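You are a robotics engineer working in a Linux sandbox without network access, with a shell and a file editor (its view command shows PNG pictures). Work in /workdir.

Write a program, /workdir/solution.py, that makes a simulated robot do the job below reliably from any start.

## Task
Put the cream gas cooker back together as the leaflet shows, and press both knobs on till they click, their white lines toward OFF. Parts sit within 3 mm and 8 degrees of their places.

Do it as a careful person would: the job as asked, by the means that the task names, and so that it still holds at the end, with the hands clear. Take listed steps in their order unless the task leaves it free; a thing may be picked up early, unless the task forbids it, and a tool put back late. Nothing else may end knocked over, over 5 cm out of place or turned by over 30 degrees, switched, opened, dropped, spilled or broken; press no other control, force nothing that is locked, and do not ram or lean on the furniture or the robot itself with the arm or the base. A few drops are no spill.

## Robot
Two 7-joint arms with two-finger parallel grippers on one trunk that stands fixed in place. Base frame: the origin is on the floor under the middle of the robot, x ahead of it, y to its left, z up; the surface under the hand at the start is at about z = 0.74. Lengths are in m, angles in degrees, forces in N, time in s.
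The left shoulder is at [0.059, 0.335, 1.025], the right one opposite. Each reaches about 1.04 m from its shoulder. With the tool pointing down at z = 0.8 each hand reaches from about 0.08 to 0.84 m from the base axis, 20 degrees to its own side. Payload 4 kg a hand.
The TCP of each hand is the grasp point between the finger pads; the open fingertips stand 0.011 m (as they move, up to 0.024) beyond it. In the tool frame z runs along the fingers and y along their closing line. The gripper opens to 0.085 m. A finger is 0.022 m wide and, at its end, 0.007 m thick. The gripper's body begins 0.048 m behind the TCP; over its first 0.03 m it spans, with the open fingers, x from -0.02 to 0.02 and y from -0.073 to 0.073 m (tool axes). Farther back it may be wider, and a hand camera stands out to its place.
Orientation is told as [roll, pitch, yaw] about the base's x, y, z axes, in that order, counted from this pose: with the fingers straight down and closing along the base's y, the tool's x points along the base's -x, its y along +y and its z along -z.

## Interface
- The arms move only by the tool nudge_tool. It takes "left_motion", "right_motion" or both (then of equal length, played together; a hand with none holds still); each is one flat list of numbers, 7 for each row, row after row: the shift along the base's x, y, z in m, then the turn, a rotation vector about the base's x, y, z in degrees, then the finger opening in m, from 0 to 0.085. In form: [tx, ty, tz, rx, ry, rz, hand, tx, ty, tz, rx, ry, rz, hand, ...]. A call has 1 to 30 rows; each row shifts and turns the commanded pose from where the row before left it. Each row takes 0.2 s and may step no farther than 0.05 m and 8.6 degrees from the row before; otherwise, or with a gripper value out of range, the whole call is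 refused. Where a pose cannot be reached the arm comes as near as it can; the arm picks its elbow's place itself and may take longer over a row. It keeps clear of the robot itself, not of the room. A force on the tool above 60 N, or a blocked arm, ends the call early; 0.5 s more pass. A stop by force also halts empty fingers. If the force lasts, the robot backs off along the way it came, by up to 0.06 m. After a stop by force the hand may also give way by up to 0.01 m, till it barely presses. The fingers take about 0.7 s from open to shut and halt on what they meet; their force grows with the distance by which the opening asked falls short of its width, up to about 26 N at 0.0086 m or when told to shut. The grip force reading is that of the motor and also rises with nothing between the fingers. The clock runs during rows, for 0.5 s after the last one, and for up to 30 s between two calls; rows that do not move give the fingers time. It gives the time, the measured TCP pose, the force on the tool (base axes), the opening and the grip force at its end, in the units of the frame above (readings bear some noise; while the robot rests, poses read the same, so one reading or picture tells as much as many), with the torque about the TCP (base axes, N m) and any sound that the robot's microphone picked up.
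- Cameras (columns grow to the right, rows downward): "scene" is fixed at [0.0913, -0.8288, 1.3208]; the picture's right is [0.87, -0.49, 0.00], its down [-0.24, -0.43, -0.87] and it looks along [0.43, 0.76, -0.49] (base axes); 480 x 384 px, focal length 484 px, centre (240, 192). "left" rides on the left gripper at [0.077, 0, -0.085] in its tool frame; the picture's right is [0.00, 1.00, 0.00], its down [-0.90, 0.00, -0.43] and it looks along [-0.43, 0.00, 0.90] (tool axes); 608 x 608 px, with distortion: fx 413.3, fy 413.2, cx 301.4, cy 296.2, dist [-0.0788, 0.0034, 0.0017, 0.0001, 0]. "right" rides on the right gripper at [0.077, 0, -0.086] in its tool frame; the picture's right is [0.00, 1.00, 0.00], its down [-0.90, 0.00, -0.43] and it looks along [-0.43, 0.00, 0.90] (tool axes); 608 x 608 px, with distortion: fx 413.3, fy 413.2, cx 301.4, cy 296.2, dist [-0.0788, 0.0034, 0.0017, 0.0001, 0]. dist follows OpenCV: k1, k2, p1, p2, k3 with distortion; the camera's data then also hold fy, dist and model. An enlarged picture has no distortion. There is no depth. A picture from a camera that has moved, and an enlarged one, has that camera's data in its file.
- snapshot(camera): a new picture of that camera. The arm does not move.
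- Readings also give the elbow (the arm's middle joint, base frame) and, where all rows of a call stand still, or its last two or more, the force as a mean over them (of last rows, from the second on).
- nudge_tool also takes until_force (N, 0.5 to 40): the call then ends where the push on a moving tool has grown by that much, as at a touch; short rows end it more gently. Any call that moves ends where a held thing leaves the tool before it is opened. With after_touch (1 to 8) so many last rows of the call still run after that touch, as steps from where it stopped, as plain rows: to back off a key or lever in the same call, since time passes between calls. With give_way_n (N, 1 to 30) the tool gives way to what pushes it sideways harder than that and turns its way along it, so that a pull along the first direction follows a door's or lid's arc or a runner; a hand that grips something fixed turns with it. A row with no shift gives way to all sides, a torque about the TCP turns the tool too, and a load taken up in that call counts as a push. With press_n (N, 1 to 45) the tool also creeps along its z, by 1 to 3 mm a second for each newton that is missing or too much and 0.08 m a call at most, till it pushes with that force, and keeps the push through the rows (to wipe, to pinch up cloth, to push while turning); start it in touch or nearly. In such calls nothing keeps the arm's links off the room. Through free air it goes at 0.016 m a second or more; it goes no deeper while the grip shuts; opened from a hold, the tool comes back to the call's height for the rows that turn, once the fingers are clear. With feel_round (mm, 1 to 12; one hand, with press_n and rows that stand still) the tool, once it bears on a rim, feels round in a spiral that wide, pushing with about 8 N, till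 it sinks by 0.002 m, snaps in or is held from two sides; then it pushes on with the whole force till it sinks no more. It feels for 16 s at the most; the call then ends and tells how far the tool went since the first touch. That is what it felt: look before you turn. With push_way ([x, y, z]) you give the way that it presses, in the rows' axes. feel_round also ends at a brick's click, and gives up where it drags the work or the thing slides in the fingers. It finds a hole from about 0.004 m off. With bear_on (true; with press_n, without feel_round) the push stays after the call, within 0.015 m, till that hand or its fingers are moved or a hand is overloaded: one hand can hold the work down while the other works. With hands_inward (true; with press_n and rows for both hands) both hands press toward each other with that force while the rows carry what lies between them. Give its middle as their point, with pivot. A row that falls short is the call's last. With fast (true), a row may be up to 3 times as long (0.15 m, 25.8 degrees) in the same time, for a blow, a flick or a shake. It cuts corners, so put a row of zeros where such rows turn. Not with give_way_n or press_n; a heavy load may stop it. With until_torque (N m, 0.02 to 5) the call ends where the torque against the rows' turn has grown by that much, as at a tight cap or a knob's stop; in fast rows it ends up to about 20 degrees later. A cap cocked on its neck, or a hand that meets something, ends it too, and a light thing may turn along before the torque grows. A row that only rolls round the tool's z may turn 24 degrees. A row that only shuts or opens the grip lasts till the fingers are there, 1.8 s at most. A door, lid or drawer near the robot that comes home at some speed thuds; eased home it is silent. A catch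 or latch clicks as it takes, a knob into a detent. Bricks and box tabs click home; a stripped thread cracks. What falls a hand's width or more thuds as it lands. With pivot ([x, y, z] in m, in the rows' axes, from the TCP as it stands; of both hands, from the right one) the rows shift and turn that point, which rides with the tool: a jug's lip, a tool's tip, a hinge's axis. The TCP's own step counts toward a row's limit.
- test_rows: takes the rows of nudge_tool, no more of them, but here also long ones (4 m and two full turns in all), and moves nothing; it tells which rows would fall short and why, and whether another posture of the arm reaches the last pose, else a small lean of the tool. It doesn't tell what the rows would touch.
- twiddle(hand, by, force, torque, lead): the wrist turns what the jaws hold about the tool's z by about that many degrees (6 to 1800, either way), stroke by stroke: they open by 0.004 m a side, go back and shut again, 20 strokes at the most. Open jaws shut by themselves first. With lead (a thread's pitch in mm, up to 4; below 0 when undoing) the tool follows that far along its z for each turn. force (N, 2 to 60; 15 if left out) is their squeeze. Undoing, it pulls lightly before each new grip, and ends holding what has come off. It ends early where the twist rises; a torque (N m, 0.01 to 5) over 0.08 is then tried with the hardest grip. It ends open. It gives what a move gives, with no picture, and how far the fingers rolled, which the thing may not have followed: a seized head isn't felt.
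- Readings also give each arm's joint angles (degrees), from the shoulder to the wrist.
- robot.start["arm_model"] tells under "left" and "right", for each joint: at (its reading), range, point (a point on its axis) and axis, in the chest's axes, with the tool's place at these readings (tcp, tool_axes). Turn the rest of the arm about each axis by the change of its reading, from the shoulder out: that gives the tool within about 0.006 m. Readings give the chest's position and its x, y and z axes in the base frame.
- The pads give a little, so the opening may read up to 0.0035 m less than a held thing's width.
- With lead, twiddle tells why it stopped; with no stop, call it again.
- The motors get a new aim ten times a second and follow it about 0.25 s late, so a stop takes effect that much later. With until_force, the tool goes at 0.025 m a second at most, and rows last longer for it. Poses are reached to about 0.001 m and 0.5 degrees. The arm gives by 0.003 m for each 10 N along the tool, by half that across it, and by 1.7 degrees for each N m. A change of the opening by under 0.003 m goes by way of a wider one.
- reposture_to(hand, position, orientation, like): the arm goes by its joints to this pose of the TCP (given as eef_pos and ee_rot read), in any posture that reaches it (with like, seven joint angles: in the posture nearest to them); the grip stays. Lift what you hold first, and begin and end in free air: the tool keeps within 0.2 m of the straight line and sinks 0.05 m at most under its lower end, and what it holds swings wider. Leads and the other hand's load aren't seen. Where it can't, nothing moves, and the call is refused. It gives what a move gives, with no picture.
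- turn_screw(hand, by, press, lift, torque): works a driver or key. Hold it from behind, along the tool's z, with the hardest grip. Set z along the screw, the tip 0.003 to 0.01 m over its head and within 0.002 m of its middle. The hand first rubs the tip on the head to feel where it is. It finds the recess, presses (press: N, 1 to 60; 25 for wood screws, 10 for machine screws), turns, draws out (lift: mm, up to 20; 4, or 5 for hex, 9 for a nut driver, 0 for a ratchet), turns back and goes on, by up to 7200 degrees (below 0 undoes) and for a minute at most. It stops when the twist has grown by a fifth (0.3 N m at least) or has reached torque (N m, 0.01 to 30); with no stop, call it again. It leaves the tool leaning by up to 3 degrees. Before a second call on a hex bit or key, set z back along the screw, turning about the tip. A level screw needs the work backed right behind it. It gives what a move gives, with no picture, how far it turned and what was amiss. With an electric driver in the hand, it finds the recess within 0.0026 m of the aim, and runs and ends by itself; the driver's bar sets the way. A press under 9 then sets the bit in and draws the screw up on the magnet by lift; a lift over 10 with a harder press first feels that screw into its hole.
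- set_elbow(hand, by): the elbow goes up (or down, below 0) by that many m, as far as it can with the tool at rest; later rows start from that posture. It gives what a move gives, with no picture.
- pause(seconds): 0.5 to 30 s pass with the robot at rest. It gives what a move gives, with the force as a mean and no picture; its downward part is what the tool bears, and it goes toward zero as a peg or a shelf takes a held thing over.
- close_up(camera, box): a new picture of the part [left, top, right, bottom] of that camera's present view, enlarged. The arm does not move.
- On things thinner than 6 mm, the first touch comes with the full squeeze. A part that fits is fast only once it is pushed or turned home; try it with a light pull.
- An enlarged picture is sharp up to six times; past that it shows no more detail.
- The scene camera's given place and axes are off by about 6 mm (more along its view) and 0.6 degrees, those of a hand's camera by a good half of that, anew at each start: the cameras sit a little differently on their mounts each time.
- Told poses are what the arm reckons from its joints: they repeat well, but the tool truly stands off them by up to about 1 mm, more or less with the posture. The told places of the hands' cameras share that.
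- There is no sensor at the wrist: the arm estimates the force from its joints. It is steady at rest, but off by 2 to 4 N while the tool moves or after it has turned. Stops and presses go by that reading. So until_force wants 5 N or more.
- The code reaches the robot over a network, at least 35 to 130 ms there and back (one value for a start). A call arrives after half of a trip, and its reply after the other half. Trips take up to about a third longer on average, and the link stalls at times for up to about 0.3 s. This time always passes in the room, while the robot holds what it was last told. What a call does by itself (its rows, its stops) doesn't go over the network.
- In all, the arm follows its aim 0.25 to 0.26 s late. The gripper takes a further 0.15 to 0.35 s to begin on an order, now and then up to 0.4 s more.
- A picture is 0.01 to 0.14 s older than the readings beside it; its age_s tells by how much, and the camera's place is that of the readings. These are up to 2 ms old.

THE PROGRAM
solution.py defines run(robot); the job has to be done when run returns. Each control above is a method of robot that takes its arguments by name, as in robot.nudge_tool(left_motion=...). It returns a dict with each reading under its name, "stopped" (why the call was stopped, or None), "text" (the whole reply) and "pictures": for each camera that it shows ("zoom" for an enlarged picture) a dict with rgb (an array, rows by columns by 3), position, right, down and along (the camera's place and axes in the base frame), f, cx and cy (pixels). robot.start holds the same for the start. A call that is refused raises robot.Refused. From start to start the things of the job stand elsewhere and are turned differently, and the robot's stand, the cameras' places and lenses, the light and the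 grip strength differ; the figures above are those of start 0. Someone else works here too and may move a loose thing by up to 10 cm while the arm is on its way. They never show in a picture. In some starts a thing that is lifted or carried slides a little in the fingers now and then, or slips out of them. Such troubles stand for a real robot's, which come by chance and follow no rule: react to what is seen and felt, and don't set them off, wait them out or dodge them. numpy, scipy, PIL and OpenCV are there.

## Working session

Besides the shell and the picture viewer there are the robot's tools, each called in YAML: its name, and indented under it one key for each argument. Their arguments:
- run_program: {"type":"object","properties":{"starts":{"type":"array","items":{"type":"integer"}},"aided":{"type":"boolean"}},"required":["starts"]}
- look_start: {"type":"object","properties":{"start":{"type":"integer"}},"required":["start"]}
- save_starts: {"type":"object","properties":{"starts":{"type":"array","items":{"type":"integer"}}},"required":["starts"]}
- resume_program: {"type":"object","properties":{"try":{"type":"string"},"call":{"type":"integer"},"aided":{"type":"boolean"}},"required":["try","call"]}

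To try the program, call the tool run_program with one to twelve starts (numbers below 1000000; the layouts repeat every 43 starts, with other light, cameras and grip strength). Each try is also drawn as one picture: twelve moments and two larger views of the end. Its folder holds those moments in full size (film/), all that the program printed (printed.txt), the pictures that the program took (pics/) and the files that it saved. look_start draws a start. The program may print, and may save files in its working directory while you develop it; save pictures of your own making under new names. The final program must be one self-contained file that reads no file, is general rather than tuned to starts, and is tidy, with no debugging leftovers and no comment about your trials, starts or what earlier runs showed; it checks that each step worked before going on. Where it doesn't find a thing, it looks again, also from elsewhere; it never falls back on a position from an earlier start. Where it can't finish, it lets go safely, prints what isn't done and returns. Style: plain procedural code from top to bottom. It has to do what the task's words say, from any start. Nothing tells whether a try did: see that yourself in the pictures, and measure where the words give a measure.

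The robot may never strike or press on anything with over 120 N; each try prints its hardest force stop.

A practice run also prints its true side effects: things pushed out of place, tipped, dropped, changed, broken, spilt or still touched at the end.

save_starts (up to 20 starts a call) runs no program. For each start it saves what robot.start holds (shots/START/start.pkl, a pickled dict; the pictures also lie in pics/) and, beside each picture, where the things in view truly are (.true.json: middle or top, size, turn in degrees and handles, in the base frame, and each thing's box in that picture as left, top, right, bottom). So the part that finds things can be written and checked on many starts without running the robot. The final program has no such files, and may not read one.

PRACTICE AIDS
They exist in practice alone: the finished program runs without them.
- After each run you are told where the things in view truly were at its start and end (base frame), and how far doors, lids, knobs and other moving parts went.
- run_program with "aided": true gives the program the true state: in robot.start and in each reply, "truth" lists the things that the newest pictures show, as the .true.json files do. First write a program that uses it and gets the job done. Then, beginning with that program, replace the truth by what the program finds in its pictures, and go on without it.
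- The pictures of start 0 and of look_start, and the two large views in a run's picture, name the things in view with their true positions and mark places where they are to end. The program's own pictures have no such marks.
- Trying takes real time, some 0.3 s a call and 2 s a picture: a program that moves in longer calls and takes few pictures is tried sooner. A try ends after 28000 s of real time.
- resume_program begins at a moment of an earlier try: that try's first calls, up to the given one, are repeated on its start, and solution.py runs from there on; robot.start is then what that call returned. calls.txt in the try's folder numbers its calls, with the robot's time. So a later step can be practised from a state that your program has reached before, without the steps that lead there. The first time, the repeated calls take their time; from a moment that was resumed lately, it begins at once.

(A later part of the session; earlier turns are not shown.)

```bash
cd /workdir/dev; sed -n 860,1300p sol.py
```

```text
def find_stray(world, view, kind):
    """Look in a view for a part that lies tipped over or on the cooker, and measure it from two sides.
    Tells whether it is found."""
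    form, eye = SHAPES[kind], view["pose"][:3, 3]
    if form["radius"] < 0.05:
        size = form["radius"] / MM
        form = dict(form, inside=np.vstack([circle(size * 0.3, 10), circle(size * 0.75, 10)]) * MM,
                    outside=circle(size + 7, 10) * MM)
    known = [project(view, middle_of(other, T)) for other, T in world.fixed + world.loose
             if other.split()[-1] == kind.split()[-1]]
    spots = [raised(T, SHAPES[kind]["height"] / 2 + 0.004) for level in (TABLE, HOB, HOB + 0.035)
             for T in candidates([view], form, level, 3)]
    spots = [T for T in spots if all(np.linalg.norm(project(view, T[:3, 3]) - pixel) > 15 for pixel in known)
             and unit(eye - T[:3, 3])[2] > 0.7]
    if not spots:
        return False
    T, match = fit_any_way(world, [view], kind, spots, 14)
    log(world, "  stray?", kind, mm(T), round(match, 2), len(spots))  #DBG
    views = []
    for needed, yaw in ((0.62, 45), (0.5, 180)):
        if match < needed or abs(hover_gap(world, kind, T)) > 0.035:
            return False
        views += look_at(world, middle_of(kind, T), 0.24 + SHAPES[kind]["radius"], 30, yaw)
        T, match = fit_any_way(world, [view] + views, kind, [pose(*middle_of(kind, T), yaw=numbers(T)[5])], 20)
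        log(world, "!! stray", kind, mm(T), round(tilt(T)), round(match, 2), round(hover_gap(world, kind, T) * 1000, 1))  #DBG
    found = match > 0.55 and abs(hover_gap(world, kind, T)) < 0.005
    world.loose += [(kind, T)] if found else []
    return found


def forget(world, thing):
    world.loose, world.fixed = ([other for other in things if other is not thing] for things in (world.loose, world.fixed))


def due(world):
    """The steps whose seats are empty."""
    return [(kind, seat) for kind, seat in STEPS
            if not any(other == kind and apart(T, world.cooker @ seat) < 0.01 for other, T in world.fixed)]


def missing(world):
    needed, known = [kind for kind, _ in due(world)], [kind for kind, _ in world.loose]
    return [kind for kind in needed if needed.count(kind) > known.count(kind)]


def search(world, kind=None, span=0.41, yaw=90):
    """Look over the table till every loose part is found. With a kind of part, look for that one
    however it lies, beginning where a part was last."""
    spots = [(x, side * y) for group in SEARCH_SPOTS for side in (-1, 1) for x, y in group]
    targets = list(transform(world.cooker, [(x, y, TABLE - HOB) for x, y in spots]))
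    if kind:
        last = np.r_[world.last[:2, 3], TABLE]
        targets = [last] + sorted(targets, key=lambda target: np.linalg.norm(target - last))
    for target in targets:
        if not missing(world) or (kind and kind not in missing(world)):
            break
        log(world, "SEARCH", missing(world))  #DBG
        for view in look_at(world, target, span, 0, yaw):
            take_stock(world, view)
            if kind in missing(world):
                find_stray(world, view, kind)


# ---------------------------------------------------------------- grasping

def span_of(kind, grasp):
    """How wide a part is between the fingers."""
    return SHAPES[kind]["height" if abs(grasp[2, 1]) > 0.7 else "width"]


def approach(goal):
    """From how far above the hand comes down to a pose."""
    return max(CARRY + 0.025 - goal[2, 3], 0.07)


def grasps(kind, leans):
    """Hand poses in a part's frame, each with a cost for how far the hand leans and how shallow it grips."""
    form = SHAPES[kind]
    if kind == "drip ring":
        holds = [(0, pose(0, side * 0.0542, form["tips"], roll=-side * 10)) for side in (1, -1)]
    elif kind == "pan support":
        holds = [(0, pose(0.033, 0, form["tips"]))]
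    else:
        holds = [(0, pose(z=form["tips"]))]
        holds += [(2 + abs(x) / 9, pose(x * MM, 0, form["height"] - 0.007)) for x in (0, -4.5, 4.5)]
    for (cost, hold), lean in itertools.product(holds, leans):
        slant = np.sin(np.radians(lean))
        tips = pose(-0.008 * slant * (form["width"] > 0.01), 0, 0.011 * abs(slant), pitch=lean)
        if not cost or abs(lean) < 25:
            yield cost + abs(lean) / 30, hold @ tips @ pose(z=fingertip(form["width"]))


def spins(kind):
    return np.array([pose(yaw=yaw) for yaw in range(0, 360, 90 if kind == "pan support" else 10)])


def levelled(T):
    """A round part's pose, turned about its own axis so that its y axis is level."""
    return T @ pose(yaw=np.degrees(np.arctan2(-T[2, 1], -T[2, 0])))


def ways_to_move(kind, T):
    """Costs, grasps, and the poses in which they lay a part down. A part that is upside down goes on
    its side, a cap so far that it tips upright, and one on its side is stood up; failing that, it is
    only shifted and turned round."""
    form = SHAPES[kind]
    plain = grasps(kind, (0, -5, 5, -12, 12, -22, 22, -32, 32))
    if tilt(T) < 50 or form["radius"] > 0.05:
        return [(cost, grasp, pose()) for cost, grasp in plain]
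    slanted, rest = grasps(kind, (-22, -30, -38, -45, -52, -58)), on_its_side(kind, 76 if "cap" in kind else 90)
    if tilt(T) > 125:
        return ([(cost, turned_over(kind) @ grasp, rest) for cost, grasp in slanted]
                + [(5.5 + cost / 2, turned_over(kind) @ grasp, turned_over(kind)) for cost, grasp in plain])
    ways = [(cost, grasp, pose()) for cost, grasp in slanted]
    for (depth, yaw), lean in itertools.product([(8, 0), (8, 180), (2, 90), (2, 270)], (0, -15, 15, -30, 30)):
        from_above = pose(depth * MM, 0, form["height"] / 2, pitch=-90) @ pose(z=fingertip(form["width"]))
        ways.append((4.5 + abs(lean) / 30, from_above @ pose(pitch=lean, yaw=yaw), rest))
    return ways


def plan_move(world, thing, places, keep_yaw=False):
    """The easiest way to take a loose part to one of some places: the hand, its opening, its poses at both
    ends and the part's new pose; None if there is none. A part is best laid on its side so that it can
    be stood up next."""
    kind, T = thing
    starts = (levelled(T) if tilt(T) > 50 and kind != "pan support" else T) @ spins(kind)
    bases = np.concatenate([place @ spins(kind) for place in places])

    def costs(hand, poses, opening):
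        points = hand_points(opening)
        points = np.vstack([points, points[points[:, 2] < 0.02] + (0, 0, 0.006)])
        return (strain(world, hand, poses, points, obstacles(world, thing), descent=approach(poses[0]))
                + abs(postures(hand, poses)[:, 6] - 90) / 900 + 0.3 * (0.5 - SIDE[hand] * poses[:, 1, 3])
                + 4 * abs(poses[:, 2, 1]) * (kind != "drip ring"))

    ways, onward = ways_to_move(kind, T), 0
    if any(85 < tilt(rest) < 95 for _, _, rest in ways):
        onward = np.min([cost + costs(hand, bases @ on_its_side(kind, 98) @ grasp, span_of(kind, grasp) + PLAY)
                         for hand in SIDE for cost, grasp in grasps(kind, (-45, -52))], 0) - 1.5
        onward = np.minimum(onward, 2 if tilt(T) > 125 else TOO_MUCH)
    least, plan = TOO_MUCH, None
    for play, (cost, grasp, rest), hand in itertools.product((PLAY, PLAY / 2), ways, SIDE):
        cost, opening = cost + (play < PLAY), span_of(kind, grasp) + play
        if cost >= least:
            continue
        take = cost + costs(hand, starts @ grasp, opening)
        for failed in world.failed:
            take += 3 * (np.linalg.norm((starts @ grasp - failed) * (1, 1, 1, 100), axis=(1, 2)) < 0.8)
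        if take.min() >= least:
            continue
        ends = bases @ rest
        give = costs(hand, ends @ grasp, opening) + onward * (85 < tilt(rest) < 95) + np.arange(len(ends)) // len(starts) / 7
        i, j = [(take + give).argmin()] * 2 if keep_yaw else (take.argmin(), give.argmin())
        if take[i] + give[j] < least:
            least = take[i] + give[j]
            plan = SimpleNamespace(hand=hand, opening=opening, take=starts[i] @ grasp, give=ends[j] @ grasp, place=ends[j])
    log(world, "PLAN", kind, mm(thing[1]), round(least, 2), places[0][2, 3] > 0.75, *([plan.hand, round(plan.opening * 1000), mm(plan.take), mm(plan.give)] if plan else []))  #DBG
    return plan


def roomy_places(world, thing):
    """Free places on the table, the best first, where a part can be set down and gripped anew."""
    spots = transform(world.cooker, grid(np.arange(-0.16, 0.19, 0.02), np.arange(-0.38, 0.39, 0.02), [TABLE - HOB]))
    room = np.min([distance(kind, T, spots) if kind in ("cooker", "leaflet") else
                   np.linalg.norm(spots - T[:3, 3], axis=1) - SHAPES[kind]["radius"]
                   for kind, T in obstacles(world, thing)], 0) - SHAPES[thing[0]]["radius"]
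    merit = np.minimum(room, 0.08) - 0.1 * abs(spots[:, 0] - 0.58) - 0.1 * np.linalg.norm(spots - thing[1][:3, 3], axis=1)
    places = []
    for i in np.argsort(-merit):
        if not places or (room[i] > 0.005 and all(apart(pose(*spots[i]), T) > 0.07 for T in places)):
            places.append(pose(*spots[i]))
    return places[:10]


def pick(world, thing, plan):
    """Go to a loose part, make sure that it is still there, and grip it. Gives its pose in the hand."""
    kind, hand, goal = thing[0], plan.hand, plan.take
    if not travel(world, hand, raised(goal, approach(goal)), plan.opening):
        return None
    for height in (0.045, 0.012):
        take_stock(world, snapshot(world, hand))
        same = [other for other in world.loose if other[0] == kind and apart(other[1], thing[1]) < 0.006
                and tilt(relative(thing[1], other[1])) < 20]
        if not same:
            return None
        goal = follow_part(kind, thing[1], same[0][1]) @ goal
        thing = same[0]
        if strain(world, hand, goal[None], hand_points(plan.opening), obstacles(world, thing), 0.0005)[0] >= TOO_MUCH:
            log(world, "!! tight")  #DBG
            return None
        if not straight(world, hand, raised(goal, height), 0.005, until_force=8):
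            log(world, "!! stopped on the way down", mm(tool(world, hand)))  #DBG
            return None
    straight(world, hand, goal, 0.003, until_force=7)
    if tool(world, hand)[2, 3] > goal[2, 3] + 0.004:
        log(world, "!! stopped at the end", mm(tool(world, hand)))  #DBG
        return None
    set_grip(world, hand, 0)
    log(world, "  GRIP", kind, mm(relative(goal, tool(world, hand))), width(world, hand), world.readings[hand + "_gripper_force"], world.readings[hand + "_contact_force"])  #DBG
    if abs(width(world, hand) - span_of(kind, relative(thing[1], goal))) > 0.0042:
        log(world, "!! wrong width")  #DBG
        set_grip(world, hand, plan.opening)
        return None
    forget(world, thing)
    return relative(tool(world, hand), thing[1])


def follow_part(kind, old, new):
    """The least motion that takes a part from one pose to another, given its symmetry."""
    turn = relative(new, old)
    yaw = np.degrees(np.arctan2(turn[1, 0] - turn[0, 1], turn[0, 0] + turn[1, 1]))
    if kind == "pan support":
        yaw = 90 * round(yaw / 90)
    return new @ pose(yaw=yaw) @ np.linalg.inv(old)


# ---------------------------------------------------------------- fitting the parts

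def load_points(kind, held):
    return transform(held, SHAPES[kind]["edges"][::5, 0])


def carry(world, hand, kind, held, goal):
    """Carry the held part to above where the hand's goal puts it. Tells whether it got there."""
    load = load_points(kind, held)
    if DROP: drop_test(world, hand, kind, held, goal, load)  #DBG
    return travel(world, hand, raised(goal, CARRY - transform(goal, load)[:, 2].min()), 0, load) and holding(world, hand)


def see_in_hand(world, view, kind, held):
    """Where the part now is in the hand; it may have slid or swung between the fingers."""
    grip = pose(*transform(view["hand"], (0, 0, 0.008 - fingertip(SHAPES[kind]["width"]))), yaw=numbers(view["hand"])[5])
    guesses = [grip @ pose(x * MM, 0, z * MM, *swing) @ relative(grip, view["hand"] @ held)
               for swing in [(0, 0), (-5, 0), (5, 0), (0, -7), (0, 7), (0, -17), (0, 17)]
               for x, z in [(0, 0), (0, -5), (4, -1), (-4, -1)]]
    T, match, shown = best_fit([view], kind, guesses, IN_HAND, reach=16, frame=grip)
    log(world, "  HELD", kind, mm(relative(grip, T @ np.linalg.inv(view["hand"] @ held) @ grip)), round(match, 2), round(shown, 2))  #DBG
    return relative(view["hand"], T) if match > 0.45 else held


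def lower(world, hand, goal):
    """Lower the held part gently till it bears. Gives how far above the goal the hand came to rest."""
    world.heard.clear()
    if straight(world, hand, raised(goal, 0.016), 0.005, until_force=8):
        if straight(world, hand, raised(goal, 0.004), 0.002, until_force=8):
            straight(world, hand, raised(goal, -0.002), 0.001, until_force=7)
    log(world, "  DOWN", mm(pose(*(numbers(tool(world, hand)) - numbers(goal)))), world.readings[hand + "_contact_force"], bool(world.readings["stopped"]), world.heard)  #DBG
    return tool(world, hand)[2, 3] - goal[2, 3]


def clicked(world):
    return bool(world.heard) and world.heard[-1] != "pop"


def press_knob(world, hand):
    """Push the knob on a little at a time till it clicks."""
    for _ in range(4):
        if not clicked(world) and world.readings[hand + "_contact_force"][2] < 12:
            straight(world, hand, raised(tool(world, hand), -0.0015), 0.001)
            log(world, "  PRESS", mm(tool(world, hand)), world.readings[hand + "_contact_force"], world.heard)  #DBG
    return clicked(world)


def seat_in_view(world, view, seat, hiders):
    """A seat's pose, measured anew from what a view shows of the cooker."""
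    cooker, match, shown = fit([view], "cooker", world.cooker, NEAR, world.fixed + hiders, 6, world.cooker @ seat)
    log(world, "  HOB", mm(relative(world.cooker @ seat, cooker @ seat)), round(match, 2), round(shown, 2))  #DBG
    x, y, _, _, _, yaw = numbers((cooker if match > 0.5 else world.cooker) @ seat)
    return pose(x, y, HOB + seat[2, 3], yaw=yaw)


def insert(world, hand, kind, gripped, seat, goal):
    """Carry the held part over its seat, line it up by eye and set it in. Tells whether it went in,
    and where it is in the hand."""
    held = gripped
    for x, y in [(0, 0), (0, 0), (2, 0), (-2, 0), (0, 2), (0, -2)]:
        for _ in range(3):
            if not carry(world, hand, kind, held, goal):
                return False, held
            view, before = snapshot(world, hand), goal
            held = see_in_hand(world, view, kind, gripped)
            place = seat_in_view(world, view, seat, [(kind, view["hand"] @ held)]) @ pose(x * MM, y * MM)
            goal = place @ np.linalg.inv(held) if kind == "knob" else follow_part(kind, goal @ held, place) @ goal
            if abs(numbers(relative(before, goal))[3:]).max() < 6:
                break
        if slack(postures(hand, goal[None]))[0] < -2:
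            break
        if DROP.get("yaw") and kind == "knob": goal = place @ pose(yaw=DROP.pop("yaw")) @ np.linalg.inv(held)  #DBG
        height = lower(world, hand, goal)
        if height < 0.0025 and holding(world, hand) and (kind != "knob" or press_knob(world, hand)):
            return True, held
    return False, held


def set_down(world, hand, kind, held, place, goal):
    """Lower the held part onto a place."""
    if holding(world, hand) and carry(world, hand, kind, held, goal):
        held = see_in_hand(world, snapshot(world, hand), kind, held)
        lower(world, hand, follow_part(kind, goal @ held, place) @ goal)
    elif holding(world, hand):
        straight(world, hand, raised(tool(world, hand), TABLE - CARRY), 0.004, until_force=6)


def in_place(kind, T, place):
    """Whether a part at T sits at its place."""
    _, _, height, _, _, yaw = numbers(relative(place, T))
    turn = {"knob": yaw, "pan support": wrap(yaw, 90)}.get(kind, 0)
    return apart(T, place) < 0.003 and height < 0.003 and tilt(T) < 5 and abs(turn) < 5.5


def find_at_seat(world, view, kind, seat):
    """A list with the part that a view shows at its seat; it is empty if there is none."""
    place = seat_in_view(world, view, seat, [(kind, world.cooker @ seat)])
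    hiders = [thing for thing in obstacles(world) if thing[0] != kind or apart(thing[1], place) > 0.01]
    T, match, shown = best_fit([view], kind, [place], FLAT * (1, 1, 40, 1, 1, 1), hiders, 6)
    log(world, "  SEATED?", kind, mm(relative(place, T)), round(match, 2), round(shown, 2))  #DBG
    return [(kind, world.cooker @ seat @ relative(place, T))] if match > 0.55 else []


def review(world):
    """Look whether the uppermost parts on the burners still sit; one that is found elsewhere is loose again."""
    tops = {thing[1][1, 3] > world.cooker[1, 3]: thing for thing in world.fixed if thing[0] not in ("leaflet", "knob")}
    views = look_at(world, world.cooker[:3, 3], 0.32, 10, 90, world.busy) if tops else []
    for view, thing in itertools.product(views, tops.values()):
        found = find_at_seat(world, view, thing[0], relative(world.cooker, thing[1]))
        if not (found and in_place(*found[0], thing[1])):
            forget(world, thing)
            if not find_stray(world, view, thing[0]):
                world.fixed.append(thing)


def on_cooker(thing):
    return middle_of(*thing)[2] > HOB - 0.025


def next_part(world, kind, seat):
    """The loose part for a seat: one that lies on the cooker, else the one on the seat's side.
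    None if it isn't found from any side."""
    if kind in missing(world):
        review(world)
    for span, yaw in ((0.41, 90), (0.34, 30), (0.34, 150)):
        search(world, kind, span, yaw)
        things = [thing for thing in world.loose if thing[0] == kind]
        if things:
            return max(things, key=lambda thing: (on_cooker(thing), thing[1][1, 3] * seat[1, 3]))
    return None


def supports_over(world, thing, reach):
    """The pan supports whose middle is within reach of a knob, along both of their sides."""
    return [other for other in obstacles(world) if (thing[0], other[0]) == ("knob", "pan support")
            and abs(relative(other[1], pose(*middle_of(*thing)))[:2, 3]).max() < reach
            and middle_of(*thing)[2] < other[1][2, 3] + 0.04]


def move_part(world, thing, seat=None):
    """One go at bringing a loose part to its seat. With no seat, or no way to it, the part is set down
    on the table. A pan support that keeps the hand from a knob is set aside instead."""
    kind, T = thing
    caged = supports_over(world, thing, 0.065)
    direct = seat is not None and tilt(T) < 50 and plan_move(world, thing, [world.cooker @ seat], kind == "knob")
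    plan = direct or plan_move(world, thing, roomy_places(world, thing))
    world.last = T
    if caged or not plan:
        hindrance = (caged + supports_over(world, thing, 0.12) + [thing])[0]
        forget(world, hindrance)
        if hindrance is not thing:
            world.loose.append(hindrance)
            move_part(world, hindrance)
        return
    hand, held = plan.hand, pick(world, thing, plan)
    if held is None:
        world.failed.append(plan.take)
        return
    done, held = insert(world, hand, kind, held, seat, plan.give) if direct else (False, held)
    if not done:
        set_down(world, hand, kind, held, *((T, plan.take) if direct else (plan.place, plan.give)))
    world.last = tool(world, hand) @ held
    set_grip(world, hand, plan.opening)
    if done:
        straight(world, hand, raised(tool(world, hand), 0.08), 0.015)
        world.loose += find_at_seat(world, snapshot(world, hand), kind, seat)


def advance(world):
    """Tick off the next step if its part sits, else have a go at it. Other parts that have fallen on the
    cooker are cleared off first. Tells whether the step's part could be found."""
    kind, seat = due(world)[0]
    fallen = [thing for thing in world.loose if thing[0] != kind and on_cooker(thing)]
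    if fallen:
        move_part(world, fallen[0])
        return True
    thing = next_part(world, kind, seat)
    if thing and due(world)[0][1] is seat:
        if in_place(*thing, world.cooker @ seat) and (kind != "knob" or clicked(world)):
            forget(world, thing)
            world.fixed.append((kind, world.cooker @ seat))
            world.heard.clear()
        else:
            move_part(world, thing, seat)
    return thing is not None


def run(robot):
    world = SimpleNamespace(robot=robot, readings=dict(robot.start), heard=[], busy="right", last=pose(0.5),
                            opening=dict.fromkeys(SIDE, 0.085), mount=dict.fromkeys(SIDE, np.eye(4)),
                            cooker=pose(0.6, 0, HOB), fixed=[], loose=[], failed=[])
    if find_cooker(world) and study_cooker(world):
        search(world)
        for _ in range(5 * len(STEPS)):
            if not due(world) or not advance(world):
                break
    park(world)
    if due(world):
        print("Not done:", ", ".join(("left " if seat[1, 3] > 0 else "right ") + kind for kind, seat in due(world)))
LOG = []  #DBG
def mm(T): n = numbers(T); return "[" + " ".join("%.1f" % v for v in np.r_[n[:3] * 1000, n[3:]]) + "]"  #DBG
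def log(world, *a): open("log.txt", "a").write("%6.1f " % world.readings["time"] + " ".join(map(str, a)) + "\n")  #DBG
def dump(world, hand):  #DBG
    import pickle; pickle.dump({**{k: v for k, v in vars(world).items() if k not in ("robot", "readings")}, "hand": hand, "readings": {k: v for k, v in world.readings.items() if k != "pictures"}}, open("states.pkl", "ab"))  #DBG
DROP = {}  #DBG
def drop_test(world, hand, kind, held, goal, load):  #DBG
    rng = world.__dict__.setdefault("rng", np.random.default_rng(int(world.cooker[0, 3] * 1e7))); done = world.__dict__.setdefault("dropped", [])  #DBG
    if len(due(world)) in done: return  #DBG
    done.append(len(due(world)))  #DBG
    if rng.random() > DROP.get(kind.split()[-1], 0): return  #DBG
    rise(world, hand, load); share = rng.choice(DROP["where"]); share = rng.random() if share == 0.5 else share  #DBG
    end = postures(hand, raised(goal, CARRY - transform(goal, load)[:, 2].min())[None])[0]  #DBG
    if share: travel(world, hand, hand_poses(hand, (np.array(world.readings[hand + "_joint angles"]) * (1 - share) + end * share)[None])[0], 0, load)  #DBG
    d = rng.normal(0, 0.002, 2).tolist(); r = rng.normal(0, 0.8, 3).tolist()  #DBG
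    world.robot.nudge_tool(**{hand + "_motion": [*d, 0, *r, width(world, hand) + PLAY] * 4}); set_grip(world, hand, 0); log(world, "!! DROPPED", kind, round(share, 2), mm(tool(world, hand) @ held))  #DBG
```

```bash
cd /workdir/dev; cat ed.py; cat sm.py; diff sol.py ../solution.py && echo same; ls /workdir; ls /workdir/tries 2>/dev/null | tail
```

```text
s=open('/workdir/dev/sol.py').read()
def R(a,b):
    global s
    assert s.count(a)==1,(s.count(a),a)
    s=s.replace(a,b)
def F(name,text):
    """replace function name (up to the next blank-blank line) by text"""
    global s
    a=s.index('\ndef '+name+'(')+1; b=s.find('\n\n\n',a)
    if b<0: b=s.index('\nLOG = []')
    s=s[:a]+text.strip('\n')+s[b:] if text.strip() else s[:a]+s[b+3:]
def W():
    open('/workdir/dev/sol.py','w').write(s); compile(s,'sol','exec'); open('/workdir/solution.py','w').write(s)
import sys,glob,re,numpy as np
for a in range(int(sys.argv[1]),int(sys.argv[2])+1):
  for d in glob.glob(f'/workdir/runs/{a:03d}_*'):
    try: L=open(d+'/log.txt').read().split('\n')
    except: continue
    print('==',d[14:],'plans',sum('PLAN' in l for l in L),'pics',sum('  pic' in l for l in L),'search',sum('SEARCH' in l for l in L),open(d+'/printed.txt').read()[-200:].replace('\n',';'))
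    began=False
    for l in L:
        v=re.search(r'\[([-0-9. ]+)\]',l); v=np.array(v.group(1).split(),float) if v else None
        t=l.split(']')[-1].split()
        p=False
        if 'PLAN' in l: began=True; p=' False' in l or float(l.split(']')[1].split()[0])>4.5
        elif 'GONE' in l or 'FAILED' in l or '!!' in l or ('NEW' in l and began): p=True
        elif '  |' in l: p='heard: snap' not in l
        elif 'HELD' in l: p=v is None or abs(v[:3]).max()>2.5 or abs(v[3:]).max()>4 or float(t[0])<.6
        elif 'HOB' in l: p=abs(v[:3]).max()>2.2 or float(t[0])<.45
        elif 'DOWN' in l: p=abs(v[:2]).max()>1.7 or abs(v[2])>2
        elif 'PRESS' in l: p=True
        elif 'SEATED' in l: p=np.hypot(*v[:2])>2.5 or abs(v[2])>3 or abs(v[3:5]).max()>4 or float(t[0])<.6
        elif 'CAL' in l: p=float(t[0])>.6
        if p: print(re.sub(r'-?0\.0\b','0',l)[:170])
same
dev
pics
runs
shots
solution.py
start0
```

run_program:
  starts: [34,35,36,37,38,39,40,41,42,15,16,17]

```text
start 34: the program ran to its end; ended at 489 s after 235 calls; force stops 0; side effects: none; picture: runs/023_start34/film.png
truly, at the start (base frame, m): steel drip ring middle [0.392, 0.28, 0.749], turned -66.0 degrees; large brass burner crown middle [0.347, -0.39, 0.75], turned 95.0 degrees; large black burner cap middle [0.673, 0.43, 0.748], turned -19.0 degrees; iron pan support middle [0.631, 0.248, 0.765], turned -98.0 degrees; steel drip ring middle [0.392, -0.261, 0.749], turned 169.0 degrees; small brass burner crown middle [0.43, 0.417, 0.75], turned -49.0 degrees; small black burner cap middle [0.48, -0.413, 0.748], turned -178.0 degrees; iron pan support middle [0.568, -0.268, 0.765], turned -85.0 degrees; green cooker knob middle [0.589, 0.424, 0.751], turned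 92.0 degrees; green cooker knob middle [0.715, -0.279, 0.751], turned 13.0 degrees; cooker leaflet middle [0.841, -0.028, 0.873], turned -94.0 degrees
truly, at the end (base frame, m): steel drip ring middle [0.54, 0.083, 0.804], turned -95.0 degrees; large brass burner crown middle [0.54, 0.083, 0.811], turned -122.0 degrees; large black burner cap middle [0.54, 0.083, 0.822], turned -48.0 degrees; iron pan support middle [0.54, 0.082, 0.82], turned -90.0 degrees; steel drip ring middle [0.54, -0.082, 0.804], turned -164.0 degrees; small brass burner crown middle [0.54, -0.083, 0.811], turned -96.0 degrees; small black burner cap middle [0.539, -0.083, 0.822], turned -140.0 degrees; iron pan support middle [0.54, -0.083, 0.82], turned -90.0 degrees; green cooker knob middle [0.427, 0.083, 0.809], turned -90.0 degrees; green cooker knob middle [0.427, -0.083, 0.809], turned -90.0 degrees

start 35: the program ran to its end; ended at 478 s after 227 calls; force stops 0; side effects: none; picture: runs/023_start35/film.png
truly, at the start (base frame, m): steel drip ring middle [0.482, 0.315, 0.749], turned -92.0 degrees; large brass burner crown middle [0.476, -0.445, 0.75], turned 17.0 degrees; large black burner cap middle [0.61, 0.394, 0.748], turned 160.0 degrees; iron pan support middle [0.722, 0.246, 0.765], turned -109.0 degrees; steel drip ring middle [0.511, -0.242, 0.749], turned 114.0 degrees; small brass burner crown middle [0.444, -0.005, 0.75], turned -93.0 degrees; small black burner cap middle [0.612, -0.422, 0.748], turned 109.0 degrees; iron pan support middle [0.742, -0.29, 0.765], turned -88.0 degrees; green cooker knob middle [0.74, 0.371, 0.751], turned -9.0 degrees; green cooker knob middle [0.517, -0.357, 0.751], turned -29.0 degrees
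truly, at the end (base frame, m): steel drip ring middle [0.641, 0.083, 0.804], turned -40.0 degrees; large brass burner crown middle [0.64, 0.082, 0.811], turned 85.0 degrees; large black burner cap middle [0.64, 0.082, 0.822], turned 130.0 degrees; iron pan support middle [0.64, 0.083, 0.82], turned 180.0 degrees; steel drip ring middle [0.64, -0.083, 0.804], turned 57.0 degrees; small brass burner crown middle [0.64, -0.083, 0.811], turned -151.0 degrees; small black burner cap middle [0.64, -0.082, 0.822], turned 143.0 degrees; iron pan support middle [0.64, -0.083, 0.82], turned 0.0 degrees; green cooker knob middle [0.527, 0.083, 0.809], turned -90.0 degrees; green cooker knob middle [0.527, -0.083, 0.809], turned -90.0 degrees

start 36: the program ran to its end; ended at 427 s after 210 calls; force stops 0; side effects: none; picture: runs/023_start36/film.png
truly, at the start (base frame, m): steel drip ring middle [0.389, 0.265, 0.749], turned 180.0 degrees; large brass burner crown middle [0.356, -0.026, 0.75], turned 170.0 degrees; large black burner cap middle [0.53, 0.414, 0.748], turned 152.0 degrees; iron pan support middle [0.63, 0.251, 0.765], turned 151.0 degrees; steel drip ring middle [0.401, -0.388, 0.749], turned 143.0 degrees; small brass burner crown middle [0.378, 0.389, 0.75], turned 175.0 degrees; small black burner cap middle [0.531, -0.435, 0.748], turned -8.0 degrees; iron pan support middle [0.602, -0.257, 0.765], turned -80.0 degrees; green cooker knob middle [0.719, 0.413, 0.751], turned -51.0 degrees; green cooker knob middle [0.694, -0.405, 0.751], turned 7.0 degrees
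truly, at the end (base frame, m): steel drip ring middle [0.54, 0.083, 0.804], turned 161.0 degrees; large brass burner crown middle [0.541, 0.083, 0.811], turned -130.0 degrees; large black burner cap middle [0.541, 0.082, 0.822], turned 106.0 degrees; iron pan support middle [0.54, 0.082, 0.82], turned 180.0 degrees; steel drip ring middle [0.54, -0.083, 0.804], turned -179.0 degrees; small brass burner crown middle [0.54, -0.083, 0.811], turned 179.0 degrees; small black burner cap middle [0.54, -0.083, 0.822], turned 20.0 degrees; iron pan support middle [0.54, -0.083, 0.82], turned -90.0 degrees; green cooker knob middle [0.427, 0.083, 0.809], turned -89.0 degrees; green cooker knob middle [0.427, -0.083, 0.809], turned -90.0 degrees

start 37: the program ran to its end; ended at 448 s after 206 calls; force stops 0; side effects: none; picture: runs/023_start37/film.png
truly, at the start (base frame, m): steel drip ring middle [0.45, 0.308, 0.749], turned -55.0 degrees; large brass burner crown middle [0.416, -0.425, 0.75], turned -37.0 degrees; large black burner cap middle [0.515, 0.45, 0.748], turned 60.0 degrees; iron pan support middle [0.668, 0.338, 0.765], turned 88.0 degrees; steel drip ring middle [0.448, -0.2, 0.749], turned -84.0 degrees; small brass burner crown middle [0.411, 0.48, 0.75], turned 129.0 degrees; small black burner cap middle [0.521, -0.349, 0.748], turned -28.0 degrees; iron pan support middle [0.639, -0.209, 0.765], turned -104.0 degrees; green cooker knob middle [0.708, 0.476, 0.751], turned 61.0 degrees; green cooker knob middle [0.691, -0.394, 0.751], turned -69.0 degrees
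truly, at the end (base frame, m): steel drip ring middle [0.59, 0.133, 0.804], turned -126.0 degrees; large brass burner crown middle [0.59, 0.133, 0.811], turned 53.0 degrees; large black burner cap middle [0.589, 0.132, 0.822], turned 29.0 degrees; iron pan support middle [0.589, 0.133, 0.82], turned 90.0 degrees; steel drip ring middle [0.59, -0.034, 0.804], turned -128.0 degrees; small brass burner crown middle [0.591, -0.033, 0.811], turned 101.0 degrees; small black burner cap middle [0.591, -0.032, 0.822], turned 2.0 degrees; iron pan support middle [0.59, -0.033, 0.82], turned -90.0 degrees; green cooker knob middle [0.477, 0.133, 0.809], turned -91.0 degrees; green cooker knob middle [0.477, -0.033, 0.809], turned -91.0 degrees

start 38: the program ran to its end; ended at 408 s after 196 calls; force stops 0; side effects: none; picture: runs/023_start38/film.png
truly, at the start (base frame, m): steel drip ring middle [0.451, 0.293, 0.749], turned 55.0 degrees; large brass burner crown middle [0.385, -0.36, 0.75], turned -169.0 degrees; large black burner cap middle [0.802, 0.416, 0.748], turned 134.0 degrees; iron pan support middle [0.623, 0.309, 0.765], turned -86.0 degrees; steel drip ring middle [0.469, -0.182, 0.749], turned -114.0 degrees; small brass burner crown middle [0.39, 0.439, 0.75], turned 37.0 degrees; small black burner cap middle [0.681, -0.35, 0.748], turned -11.0 degrees; iron pan support middle [0.68, -0.209, 0.765], turned -81.0 degrees; green cooker knob middle [0.606, 0.472, 0.751], turned -34.0 degrees; green cooker knob middle [0.484, -0.323, 0.751], turned -118.0 degrees
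truly, at the end (base frame, m): steel drip ring middle [0.59, 0.132, 0.804], turned 54.0 degrees; large brass burner crown middle [0.59, 0.133, 0.811], turned -11.0 degrees; large black burner cap middle [0.59, 0.133, 0.822], turned 65.0 degrees; iron pan support middle [0.591, 0.133, 0.82], turned -90.0 degrees; steel drip ring middle [0.59, -0.033, 0.804], turned -170.0 degrees; small brass burner crown middle [0.59, -0.034, 0.811], turned -16.0 degrees; small black burner cap middle [0.59, -0.033, 0.822], turned 20.0 degrees; iron pan support middle [0.59, -0.033, 0.82], turned -90.0 degrees; green cooker knob middle [0.477, 0.133, 0.809], turned -90.0 degrees; green cooker knob middle [0.477, -0.033, 0.809], turned -90.0 degrees

start 39: the program ran to its end; ended at 494 s after 229 calls; force stops 0; side effects: none; picture: runs/023_start39/film.png
truly, at the start (base frame, m): steel drip ring middle [0.427, 0.286, 0.749], turned -81.0 degrees; large brass burner crown middle [0.818, -0.451, 0.75], turned 177.0 degrees; large black burner cap middle [0.764, 0.452, 0.748], turned 152.0 degrees; iron pan support middle [0.592, 0.265, 0.765], turned -90.0 degrees; steel drip ring middle [0.456, -0.304, 0.749], turned -109.0 degrees; small brass burner crown middle [0.706, 0.201, 0.75], turned 104.0 degrees; small black burner cap middle [0.647, -0.397, 0.748], turned -124.0 degrees; iron pan support middle [0.651, -0.267, 0.765], turned -93.0 degrees; green cooker knob middle [0.668, 0.412, 0.751], turned -20.0 degrees; cooker leaflet middle [0.884, 0.117, 0.873], turned -91.0 degrees
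truly, at the end (base frame, m): steel drip ring middle [0.591, 0.083, 0.804], turned -96.0 degrees; large brass burner crown middle [0.589, 0.083, 0.811], turned -146.0 degrees; large black burner cap middle [0.589, 0.082, 0.822], turned 103.0 degrees; iron pan support middle [0.59, 0.084, 0.82], turned -90.0 degrees; steel drip ring middle [0.59, -0.082, 0.804], turned -130.0 degrees; small brass burner crown middle [0.591, -0.083, 0.811], turned 124.0 degrees; small black burner cap middle [0.59, -0.083, 0.822], turned -94.0 degrees; iron pan support middle [0.591, -0.083, 0.82], turned -90.0 degrees; green cooker knob middle [0.477, 0.083, 0.809], turned -89.0 degrees; green cooker knob middle [0.477, -0.083, 0.809], turned -90.0 degrees

start 40: the program ran to its end; ended at 550 s after 283 calls; force stops 0; side effects: none; picture: runs/023_start40/film.png
truly, at the start (base frame, m): steel drip ring middle [0.48, 0.285, 0.749], turned 84.0 degrees; large brass burner crown middle [0.799, -0.352, 0.75], turned 2.0 degrees; large black burner cap middle [0.614, 0.448, 0.748], turned 8.0 degrees; iron pan support middle [0.653, 0.296, 0.765], turned -70.0 degrees; steel drip ring middle [0.423, -0.344, 0.749], turned -172.0 degrees; small brass burner crown middle [0.794, 0.393, 0.75], turned -22.0 degrees; small black burner cap middle [0.572, -0.443, 0.748], turned 175.0 degrees; iron pan support middle [0.66, -0.296, 0.765], turned -100.0 degrees; green cooker knob middle [0.518, 0.436, 0.751], turned 28.0 degrees; green cooker knob middle [0.719, -0.466, 0.751], turned -29.0 degrees
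truly, at the end (base frame, m): steel drip ring middle [0.641, 0.083, 0.804], turned 157.0 degrees; large brass burner crown middle [0.64, 0.082, 0.811], turned 83.0 degrees; large black burner cap middle [0.64, 0.083, 0.822], turned -22.0 degrees; iron pan support middle [0.64, 0.082, 0.82], turned -90.0 degrees; steel drip ring middle [0.64, -0.082, 0.804], turned 141.0 degrees; small brass burner crown middle [0.64, -0.084, 0.811], turned -89.0 degrees; small black burner cap middle [0.64, -0.084, 0.822], turned -165.0 degrees; iron pan support middle [0.641, -0.083, 0.82], turned -90.0 degrees; green cooker knob middle [0.527, 0.083, 0.809], turned -90.0 degrees; green cooker knob middle [0.527, -0.083, 0.809], turned -89.0 degrees

start 41: the program ran to its end; ended at 482 s after 228 calls; force stops 0; side effects: none; picture: runs/023_start41/film.png
truly, at the start (base frame, m): steel drip ring middle [0.459, 0.259, 0.749], turned 11.0 degrees; large brass burner crown middle [0.647, -0.448, 0.75], turned 178.0 degrees; large black burner cap middle [0.457, 0.397, 0.748], turned 30.0 degrees; iron pan support middle [0.63, 0.254, 0.765], turned -78.0 degrees; steel drip ring middle [0.36, -0.251, 0.749], turned 154.0 degrees; small brass burner crown middle [0.358, 0.405, 0.75], turned 9.0 degrees; small black burner cap middle [0.553, -0.427, 0.748], turned -39.0 degrees; iron pan support middle [0.603, -0.267, 0.765], turned 156.0 degrees; green cooker knob middle [0.753, 0.341, 0.751], turned -104.0 degrees; green cooker knob middle [0.713, -0.113, 0.751], turned 58.0 degrees; cooker leaflet middle [0.864, -0.05, 0.873], turned -90.0 degrees
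truly, at the end (base frame, m): steel drip ring middle [0.54, 0.082, 0.804], turned 6.0 degrees; large brass burner crown middle [0.54, 0.083, 0.811], turned -134.0 degrees; large black burner cap middle [0.54, 0.082, 0.822], turned -10.0 degrees; iron pan support middle [0.54, 0.082, 0.82], turned -90.0 degrees; steel drip ring middle [0.54, -0.082, 0.804], turned 174.0 degrees; small brass burner crown middle [0.541, -0.083, 0.811], turned -124.0 degrees; small black burner cap middle [0.54, -0.083, 0.822], turned -9.0 degrees; iron pan support middle [0.54, -0.082, 0.82], turned 180.0 degrees; green cooker knob middle [0.427, 0.083, 0.809], turned -88.0 degrees; green cooker knob middle [0.427, -0.083, 0.809], turned -90.0 degrees

start 42: the program ran to its end; ended at 460 s after 228 calls; force stops 0; side effects: none; picture: runs/023_start42/film.png
truly, at the start (base frame, m): steel drip ring middle [0.434, 0.283, 0.749], turned -15.0 degrees; large brass burner crown middle [0.42, -0.341, 0.75], turned 26.0 degrees; large black burner cap middle [0.574, 0.473, 0.748], turned -8.0 degrees; iron pan support middle [0.635, 0.32, 0.765], turned 24.0 degrees; steel drip ring middle [0.422, -0.213, 0.749], turned 107.0 degrees; small brass burner crown middle [0.408, 0.425, 0.75], turned -39.0 degrees; small black burner cap middle [0.571, -0.354, 0.748], turned 73.0 degrees; iron pan support middle [0.606, -0.219, 0.765], turned -81.0 degrees; green cooker knob middle [0.492, 0.481, 0.751], turned 24.0 degrees; green cooker knob middle [0.762, -0.357, 0.751], turned 7.0 degrees
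truly, at the end (base frame, m): steel drip ring middle [0.591, 0.132, 0.804], turned -33.0 degrees; large brass burner crown middle [0.59, 0.133, 0.811], turned -22.0 degrees; large black burner cap middle [0.59, 0.133, 0.822], turned -28.0 degrees; iron pan support middle [0.591, 0.132, 0.82], turned 0.0 degrees; steel drip ring middle [0.59, -0.033, 0.804], turned 63.0 degrees; small brass burner crown middle [0.59, -0.033, 0.811], turned -79.0 degrees; small black burner cap middle [0.59, -0.033, 0.822], turned 103.0 degrees; iron pan support middle [0.59, -0.034, 0.82], turned -90.0 degrees; green cooker knob middle [0.477, 0.133, 0.809], turned -89.0 degrees; green cooker knob middle [0.477, -0.033, 0.809], turned -90.0 degrees

start 15: the program ran to its end; ended at 462 s after 206 calls; force stops 0; side effects: none; picture: runs/023_start15/film.png
truly, at the start (base frame, m): steel drip ring middle [0.506, 0.22, 0.749], turned 90.0 degrees; large brass burner crown middle [0.445, -0.43, 0.75], turned -81.0 degrees; large black burner cap middle [0.651, 0.423, 0.748], turned -106.0 degrees; iron pan support middle [0.742, 0.277, 0.765], turned 177.0 degrees; steel drip ring middle [0.539, -0.229, 0.749], turned -164.0 degrees; small brass burner crown middle [0.611, 0.241, 0.75], turned -17.0 degrees; small black burner cap middle [0.616, -0.401, 0.748], turned -9.0 degrees; iron pan support middle [0.788, -0.296, 0.765], turned -4.0 degrees; green cooker knob middle [0.872, 0.416, 0.751], turned -122.0 degrees; green cooker knob middle [0.636, -0.34, 0.751], turned -172.0 degrees
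truly, at the end (base frame, m): steel drip ring middle [0.69, 0.083, 0.804], turned 179.0 degrees; large brass burner crown middle [0.69, 0.083, 0.811], turned 20.0 degrees; large black burner cap middle [0.69, 0.083, 0.822], turned -124.0 degrees; iron pan support middle [0.689, 0.083, 0.82], turned 90.0 degrees; steel drip ring middle [0.69, -0.083, 0.804], turned 110.0 degrees; small brass burner crown middle [0.69, -0.083, 0.811], turned 36.0 degrees; small black burner cap middle [0.691, -0.083, 0.822], turned 22.0 degrees; iron pan support middle [0.689, -0.083, 0.82], turned 90.0 degrees; green cooker knob middle [0.577, 0.083, 0.809], turned -89.0 degrees; green cooker knob middle [0.577, -0.083, 0.809], turned -90.0 degrees

start 16: the program ran to its end; ended at 455 s after 221 calls; force stops 0; side effects: none; picture: runs/023_start16/film.png
truly, at the start (base frame, m): steel drip ring middle [0.434, 0.315, 0.749], turned -93.0 degrees; large brass burner crown middle [0.375, -0.379, 0.75], turned -154.0 degrees; large black burner cap middle [0.414, 0.426, 0.748], turned -96.0 degrees; iron pan support middle [0.625, 0.29, 0.765], turned -72.0 degrees; steel drip ring middle [0.364, -0.263, 0.749], turned -90.0 degrees; small brass burner crown middle [0.326, 0.371, 0.75], turned 30.0 degrees; small black burner cap middle [0.481, -0.433, 0.748], turned 113.0 degrees; iron pan support middle [0.629, -0.241, 0.765], turned -87.0 degrees; green cooker knob middle [0.502, 0.424, 0.751], turned -58.0 degrees; green cooker knob middle [0.567, -0.418, 0.751], turned 12.0 degrees
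truly, at the end (base frame, m): steel drip ring middle [0.54, 0.083, 0.804], turned -121.0 degrees; large brass burner crown middle [0.54, 0.083, 0.811], turned -26.0 degrees; large black burner cap middle [0.539, 0.083, 0.822], turned -128.0 degrees; iron pan support middle [0.539, 0.083, 0.82], turned -90.0 degrees; steel drip ring middle [0.54, -0.082, 0.804], turned -64.0 degrees; small brass burner crown middle [0.54, -0.083, 0.811], turned -97.0 degrees; small black burner cap middle [0.54, -0.082, 0.822], turned 147.0 degrees; iron pan support middle [0.54, -0.083, 0.82], turned -90.0 degrees; green cooker knob middle [0.427, 0.083, 0.809], turned -90.0 degrees; green cooker knob middle [0.427, -0.083, 0.809], turned -90.0 degrees

start 17: the program ran to its end; ended at 438 s after 198 calls; force stops 0; side effects: none; picture: runs/023_start17/film.png
truly, at the start (base frame, m): steel drip ring middle [0.512, 0.28, 0.749], turned 23.0 degrees; large brass burner crown middle [0.536, -0.412, 0.75], turned -125.0 degrees; large black burner cap middle [0.594, 0.42, 0.748], turned -90.0 degrees; iron pan support middle [0.732, 0.259, 0.765], turned -17.0 degrees; steel drip ring middle [0.537, -0.243, 0.749], turned -143.0 degrees; small brass burner crown middle [0.501, 0.405, 0.75], turned 10.0 degrees; small black burner cap middle [0.784, -0.434, 0.748], turned 61.0 degrees; iron pan support middle [0.725, -0.271, 0.765], turned -173.0 degrees; green cooker knob middle [0.813, 0.411, 0.751], turned -54.0 degrees; green cooker knob middle [0.656, -0.41, 0.751], turned 65.0 degrees
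truly, at the end (base frame, m): steel drip ring middle [0.69, 0.083, 0.804], turned 109.0 degrees; large brass burner crown middle [0.69, 0.083, 0.811], turned -45.0 degrees; large black burner cap middle [0.69, 0.082, 0.822], turned -119.0 degrees; iron pan support middle [0.69, 0.083, 0.82], turned -90.0 degrees; steel drip ring middle [0.69, -0.083, 0.804], turned 134.0 degrees; small black burner cap middle [0.689, -0.082, 0.822], turned 51.0 degrees; iron pan support middle [0.69, -0.083, 0.82], turned 180.0 degrees; green cooker knob middle [0.577, 0.083, 0.809], turned -90.0 degrees; green cooker knob middle [0.577, -0.083, 0.809], turned -90.0 degrees
```

```bash
cd /workdir/dev; python3 sm.py 23 23 | uniq
```

```text
== 023_start41 plans 11 pics 58 search 10 
 124.0   | stopped in row 7 (right hand): the held thing left the tool; the commanded pose is now the measured one [418.1 -235.0 870.3 -10 0.1 -75.0]
 130.3   NEW drip ring [362.5 -250.1 740 0 0 0]
 429.7   HELD knob [-0.5 -0.6 0.6 -0.1 0.3 5.1] 0.87 0.72
== 023_start40 plans 12 pics 72 search 9 
 232.4   | stopped in row 7 (right hand): the held thing left the tool; the commanded pose is now the measured one [798.7 -353.5 869.8 -0.4 12.4 -159.5]
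 243.7   NEW large crown [800.9 -353.2 740 0 0 0]
 297.1   HELD small cap [3.5 0.4 -5.3 0 6.0 0] 0.53 0.72
 299.8   HELD small cap [2.4 0.4 -2.2 4.4 -0.4 -0.1] 0.52 0.71
 301.6   HELD small cap [2.6 0.3 -3.1 4.5 0.3 0] 0.56 0.72
 308.1   DOWN [0.6 0.7 4.1 0 -0.2 -0.1] [-0.8, -0.2, 1.1] True []
 314.8   HELD small cap [2.1 0.6 -2.5 4.2 0.4 0] 0.59 0.71
 320.8   DOWN [0.3 -0.1 4.4 -0.2 -0.2 0] [-0.3, 0.4, 0.3] True []
 323.0   HELD small cap [3.0 -1.0 -5.6 0.1 5.8 0.1] 0.52 0.74
 329.1   DOWN [0.4 0.3 2.4 0.2 0 0.3] [0.1, -1.1, 4.7] False []
 356.8   HELD large cap [0.5 0.9 -4.9 0.3 0.2 0] 0.87 0.71
 420.3   NEW pan support [663.8 -321.7 740 0 0 -25.7]
 470.7   HELD knob [-4.3 0.1 3.2 0.1 6.3 0] 0.51 0.58
 472.5   HELD knob [-5.1 -0.1 2.8 -0.2 6.3 0] 0.46 0.62
 477.4   DOWN [0.7 0.3 14.5 -0.2 0 -0.2] [-0.1, -0.3, 0] True []
 479.5   HELD knob [-4.8 0.1 2.8 0 6.4 0] 0.47 0.6
 484.3   DOWN [-0.3 0 14.5 0 0.2 -0.3] [0.6, -0.1, -0.3] True []
 486.5   HELD knob [3.8 0.1 -3.2 -0.4 6.7 0] 0.46 0.65
 493.2   DOWN [0.8 0.5 6.3 0.3 -0.2 -0.2] [0.5, 0.5, 1.1] True []
 498.0   HELD knob [-0.4 0.9 -0.2 -0.7 -5.7 -0.3] 0.86 0.81
== 023_start39 plans 11 pics 58 search 10 
 127.5   | stopped in row 7 (right hand): the held thing left the tool; the commanded pose is now the measured one [515.7 -304.7 880.8 -9.8 0.2 -91.4]
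 133.4   NEW drip ring [464.0 -304.0 740 0 0 0]
 339.8   HELD large cap [3.8 0.4 0.9 0.1 6.4 0.1] 0.58 0.68
 399.1   HELD pan support [-0.5 0 -1.0 0.2 -4.8 -0.3] 0.9 0.75
 409.2 PLAN knob [702.6 57.2 740 0 0 -81.5] 4.59 True left 41 [702.6 57.2 767.6 0 0 178.5] [477.2 -82.8 825.6 0 0 -100]
== 023_start36 plans 10 pics 51 search 4 
 275.9   DOWN [-0.1 -0.2 5.0 0.2 -0.1 0.2] [-0.5, 0.5, -1.5] True []
 278.1   HELD large cap [2.2 0.2 -3.2 -6.3 0.1 -0.1] 0.84 0.72
== 023_start38 plans 10 pics 48 search 2 
 126.8   HELD drip ring [2.8 -1.5 0.8 -0.4 -0.4 0.7] 0.76 0.61
== 023_start16 plans 11 pics 54 search 3 
 242.1   DOWN [0.8 0.2 3.8 0 0 -0.1] [0.3, -0.5, 1.2] True []
 244.3   HELD small cap [0.9 0.7 -5.2 0.3 0 0] 0.96 0.68
 273.4   | stopped in row 7 (left hand): the held thing left the tool; the commanded pose is now the measured one [413.9 426.2 856.4 -0.3 -0.1 89.0]
 285.1   NEW large cap [413.9 426.7 740 0 0 0.2]
 401.4   HELD knob [-0.4 1.1 0.6 0 0.3 -5.8] 0.93 0.71
 403.1   HELD knob [0.1 0.8 0.1 -0.2 1.2 -5.7] 0.9 0.71
 413.8   HOB [-0.2 0.7 -0.4 0 -0.1 -0.1] 0.39 0.08
 448.2   PRESS [425.8 82.9 826.9 -0.3 -5.5 30.3] [1.4, 1.0, 3.3] ['snap']
== 023_start35 plans 11 pics 56 search 6 
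 148.7   HELD drip ring [2.7 0 0.5 -1.1 -0.1 0.8] 0.73 0.62
 228.3   DOWN [-0.3 0 4.5 0 0.1 -0.2] [0.5, -0.4, 0.8] True []
 230.7   HELD large crown [-0.8 -0.4 -4.9 0.2 -1.2 -0.1] 0.82 0.85
 259.2   | stopped in row 7 (right hand): the held thing left the tool; the commanded pose is now the measured one [612.2 -422.7 878.6 0.4 0.3 -90.7]
 270.3   NEW small cap [607.1 -420.2 740 0 0 -0.6]
== 023_start17 plans 10 pics 48 search 2 
  91.2   HELD drip ring [2.7 0.9 0.3 0.2 -0.1 -0.7] 0.72 0.64
 428.6   PRESS [574.3 84.0 827.5 -0.3 11.9 150.3] [-3.0, 1.7, 4.3] ['snap']
== 023_start37 plans 11 pics 51 search 3 
 119.8   GONE drip ring [450 309.1 740 0 0 -15.7]
 119.8   NEW drip ring [517.1 304.8 740 0 0 0]
== 023_start34 plans 12 pics 57 search 4 
 126.2   HELD drip ring [0.7 -1.1 -7.1 -4.3 0.4 -0.7] 0.74 0.72
 228.6   | heard: thud
 229.8   | stopped (right hand): the held thing left the tool; the commanded pose is now the measured one [482.5 -409.5 893.7 0 0.2 -100]
 229.8   at right [539.5 -83.2 893.6 0 0 -60.2] J [-12  26  -2 102   0  50  90] FAILED [482.5 -409.5 893.7 0 0.2 -100]
 239.6   NEW small cap [478.4 -412.2 740 0 0 0.1]
 293.6   HELD large cap [3.1 1.0 -2.2 -3.5 -0.1 0.3] 0.71 0.74
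 299.8   DOWN [0.2 -0.5 5.7 0 0.1 0] [-0.9, 0.1, 0.8] True []
 368.8   NEW pan support [585.7 -314.4 740 0 0 -12.7]
== 023_start42 plans 12 pics 56 search 4 
 123.2   HELD drip ring [2.6 -0.5 0.3 -0.6 -0.3 0.5] 0.68 0.6
 190   | stopped in row 7 (right hand): the held thing left the tool; the commanded pose is now the measured one [420.5 -342.2 871.6 0.1 5.0 -73.6]
 202.8   NEW large crown [417.6 -342.3 740 0 0 -0.3]
 346.7   | stopped in row 7 (right hand): the held thing left the tool; the commanded pose is now the measured one [612.8 -257.2 928.4 0.4 12.2 -81.1]
 356.8   NEW pan support [615.1 -235.7 740 0 0 17.0]
== 023_start15 plans 11 pics 50 search 2 
 205.4   GONE large crown [445.0 -429.7 740 0 0 -3.2]
 205.4   NEW large crown [500.3 -446.1 740 0 0 -6.5]
 405.2   PRESS [577.9 -82.7 826.0 -0.5 0.7 -20.3] [-0.3, -0.7, 4.2] ['snap']
 437.4   HELD knob [1.3 0.1 -3.3 -0.3 -1.5 -1.1] 0.86 0.82
 445.0   PRESS [572.0 78.8 830.1 0.3 23.4 -138.6] [-3.1, -0.4, 2.5] []
 446.1   PRESS [572.4 78.9 829.6 0.3 23.4 -138.6] [-3.9, -0.2, 4.5] []
 447.1   PRESS [571.6 78.7 828.6 0.2 23.5 -138.6] [-3.7, -0.4, 4.5] ['snap']
```

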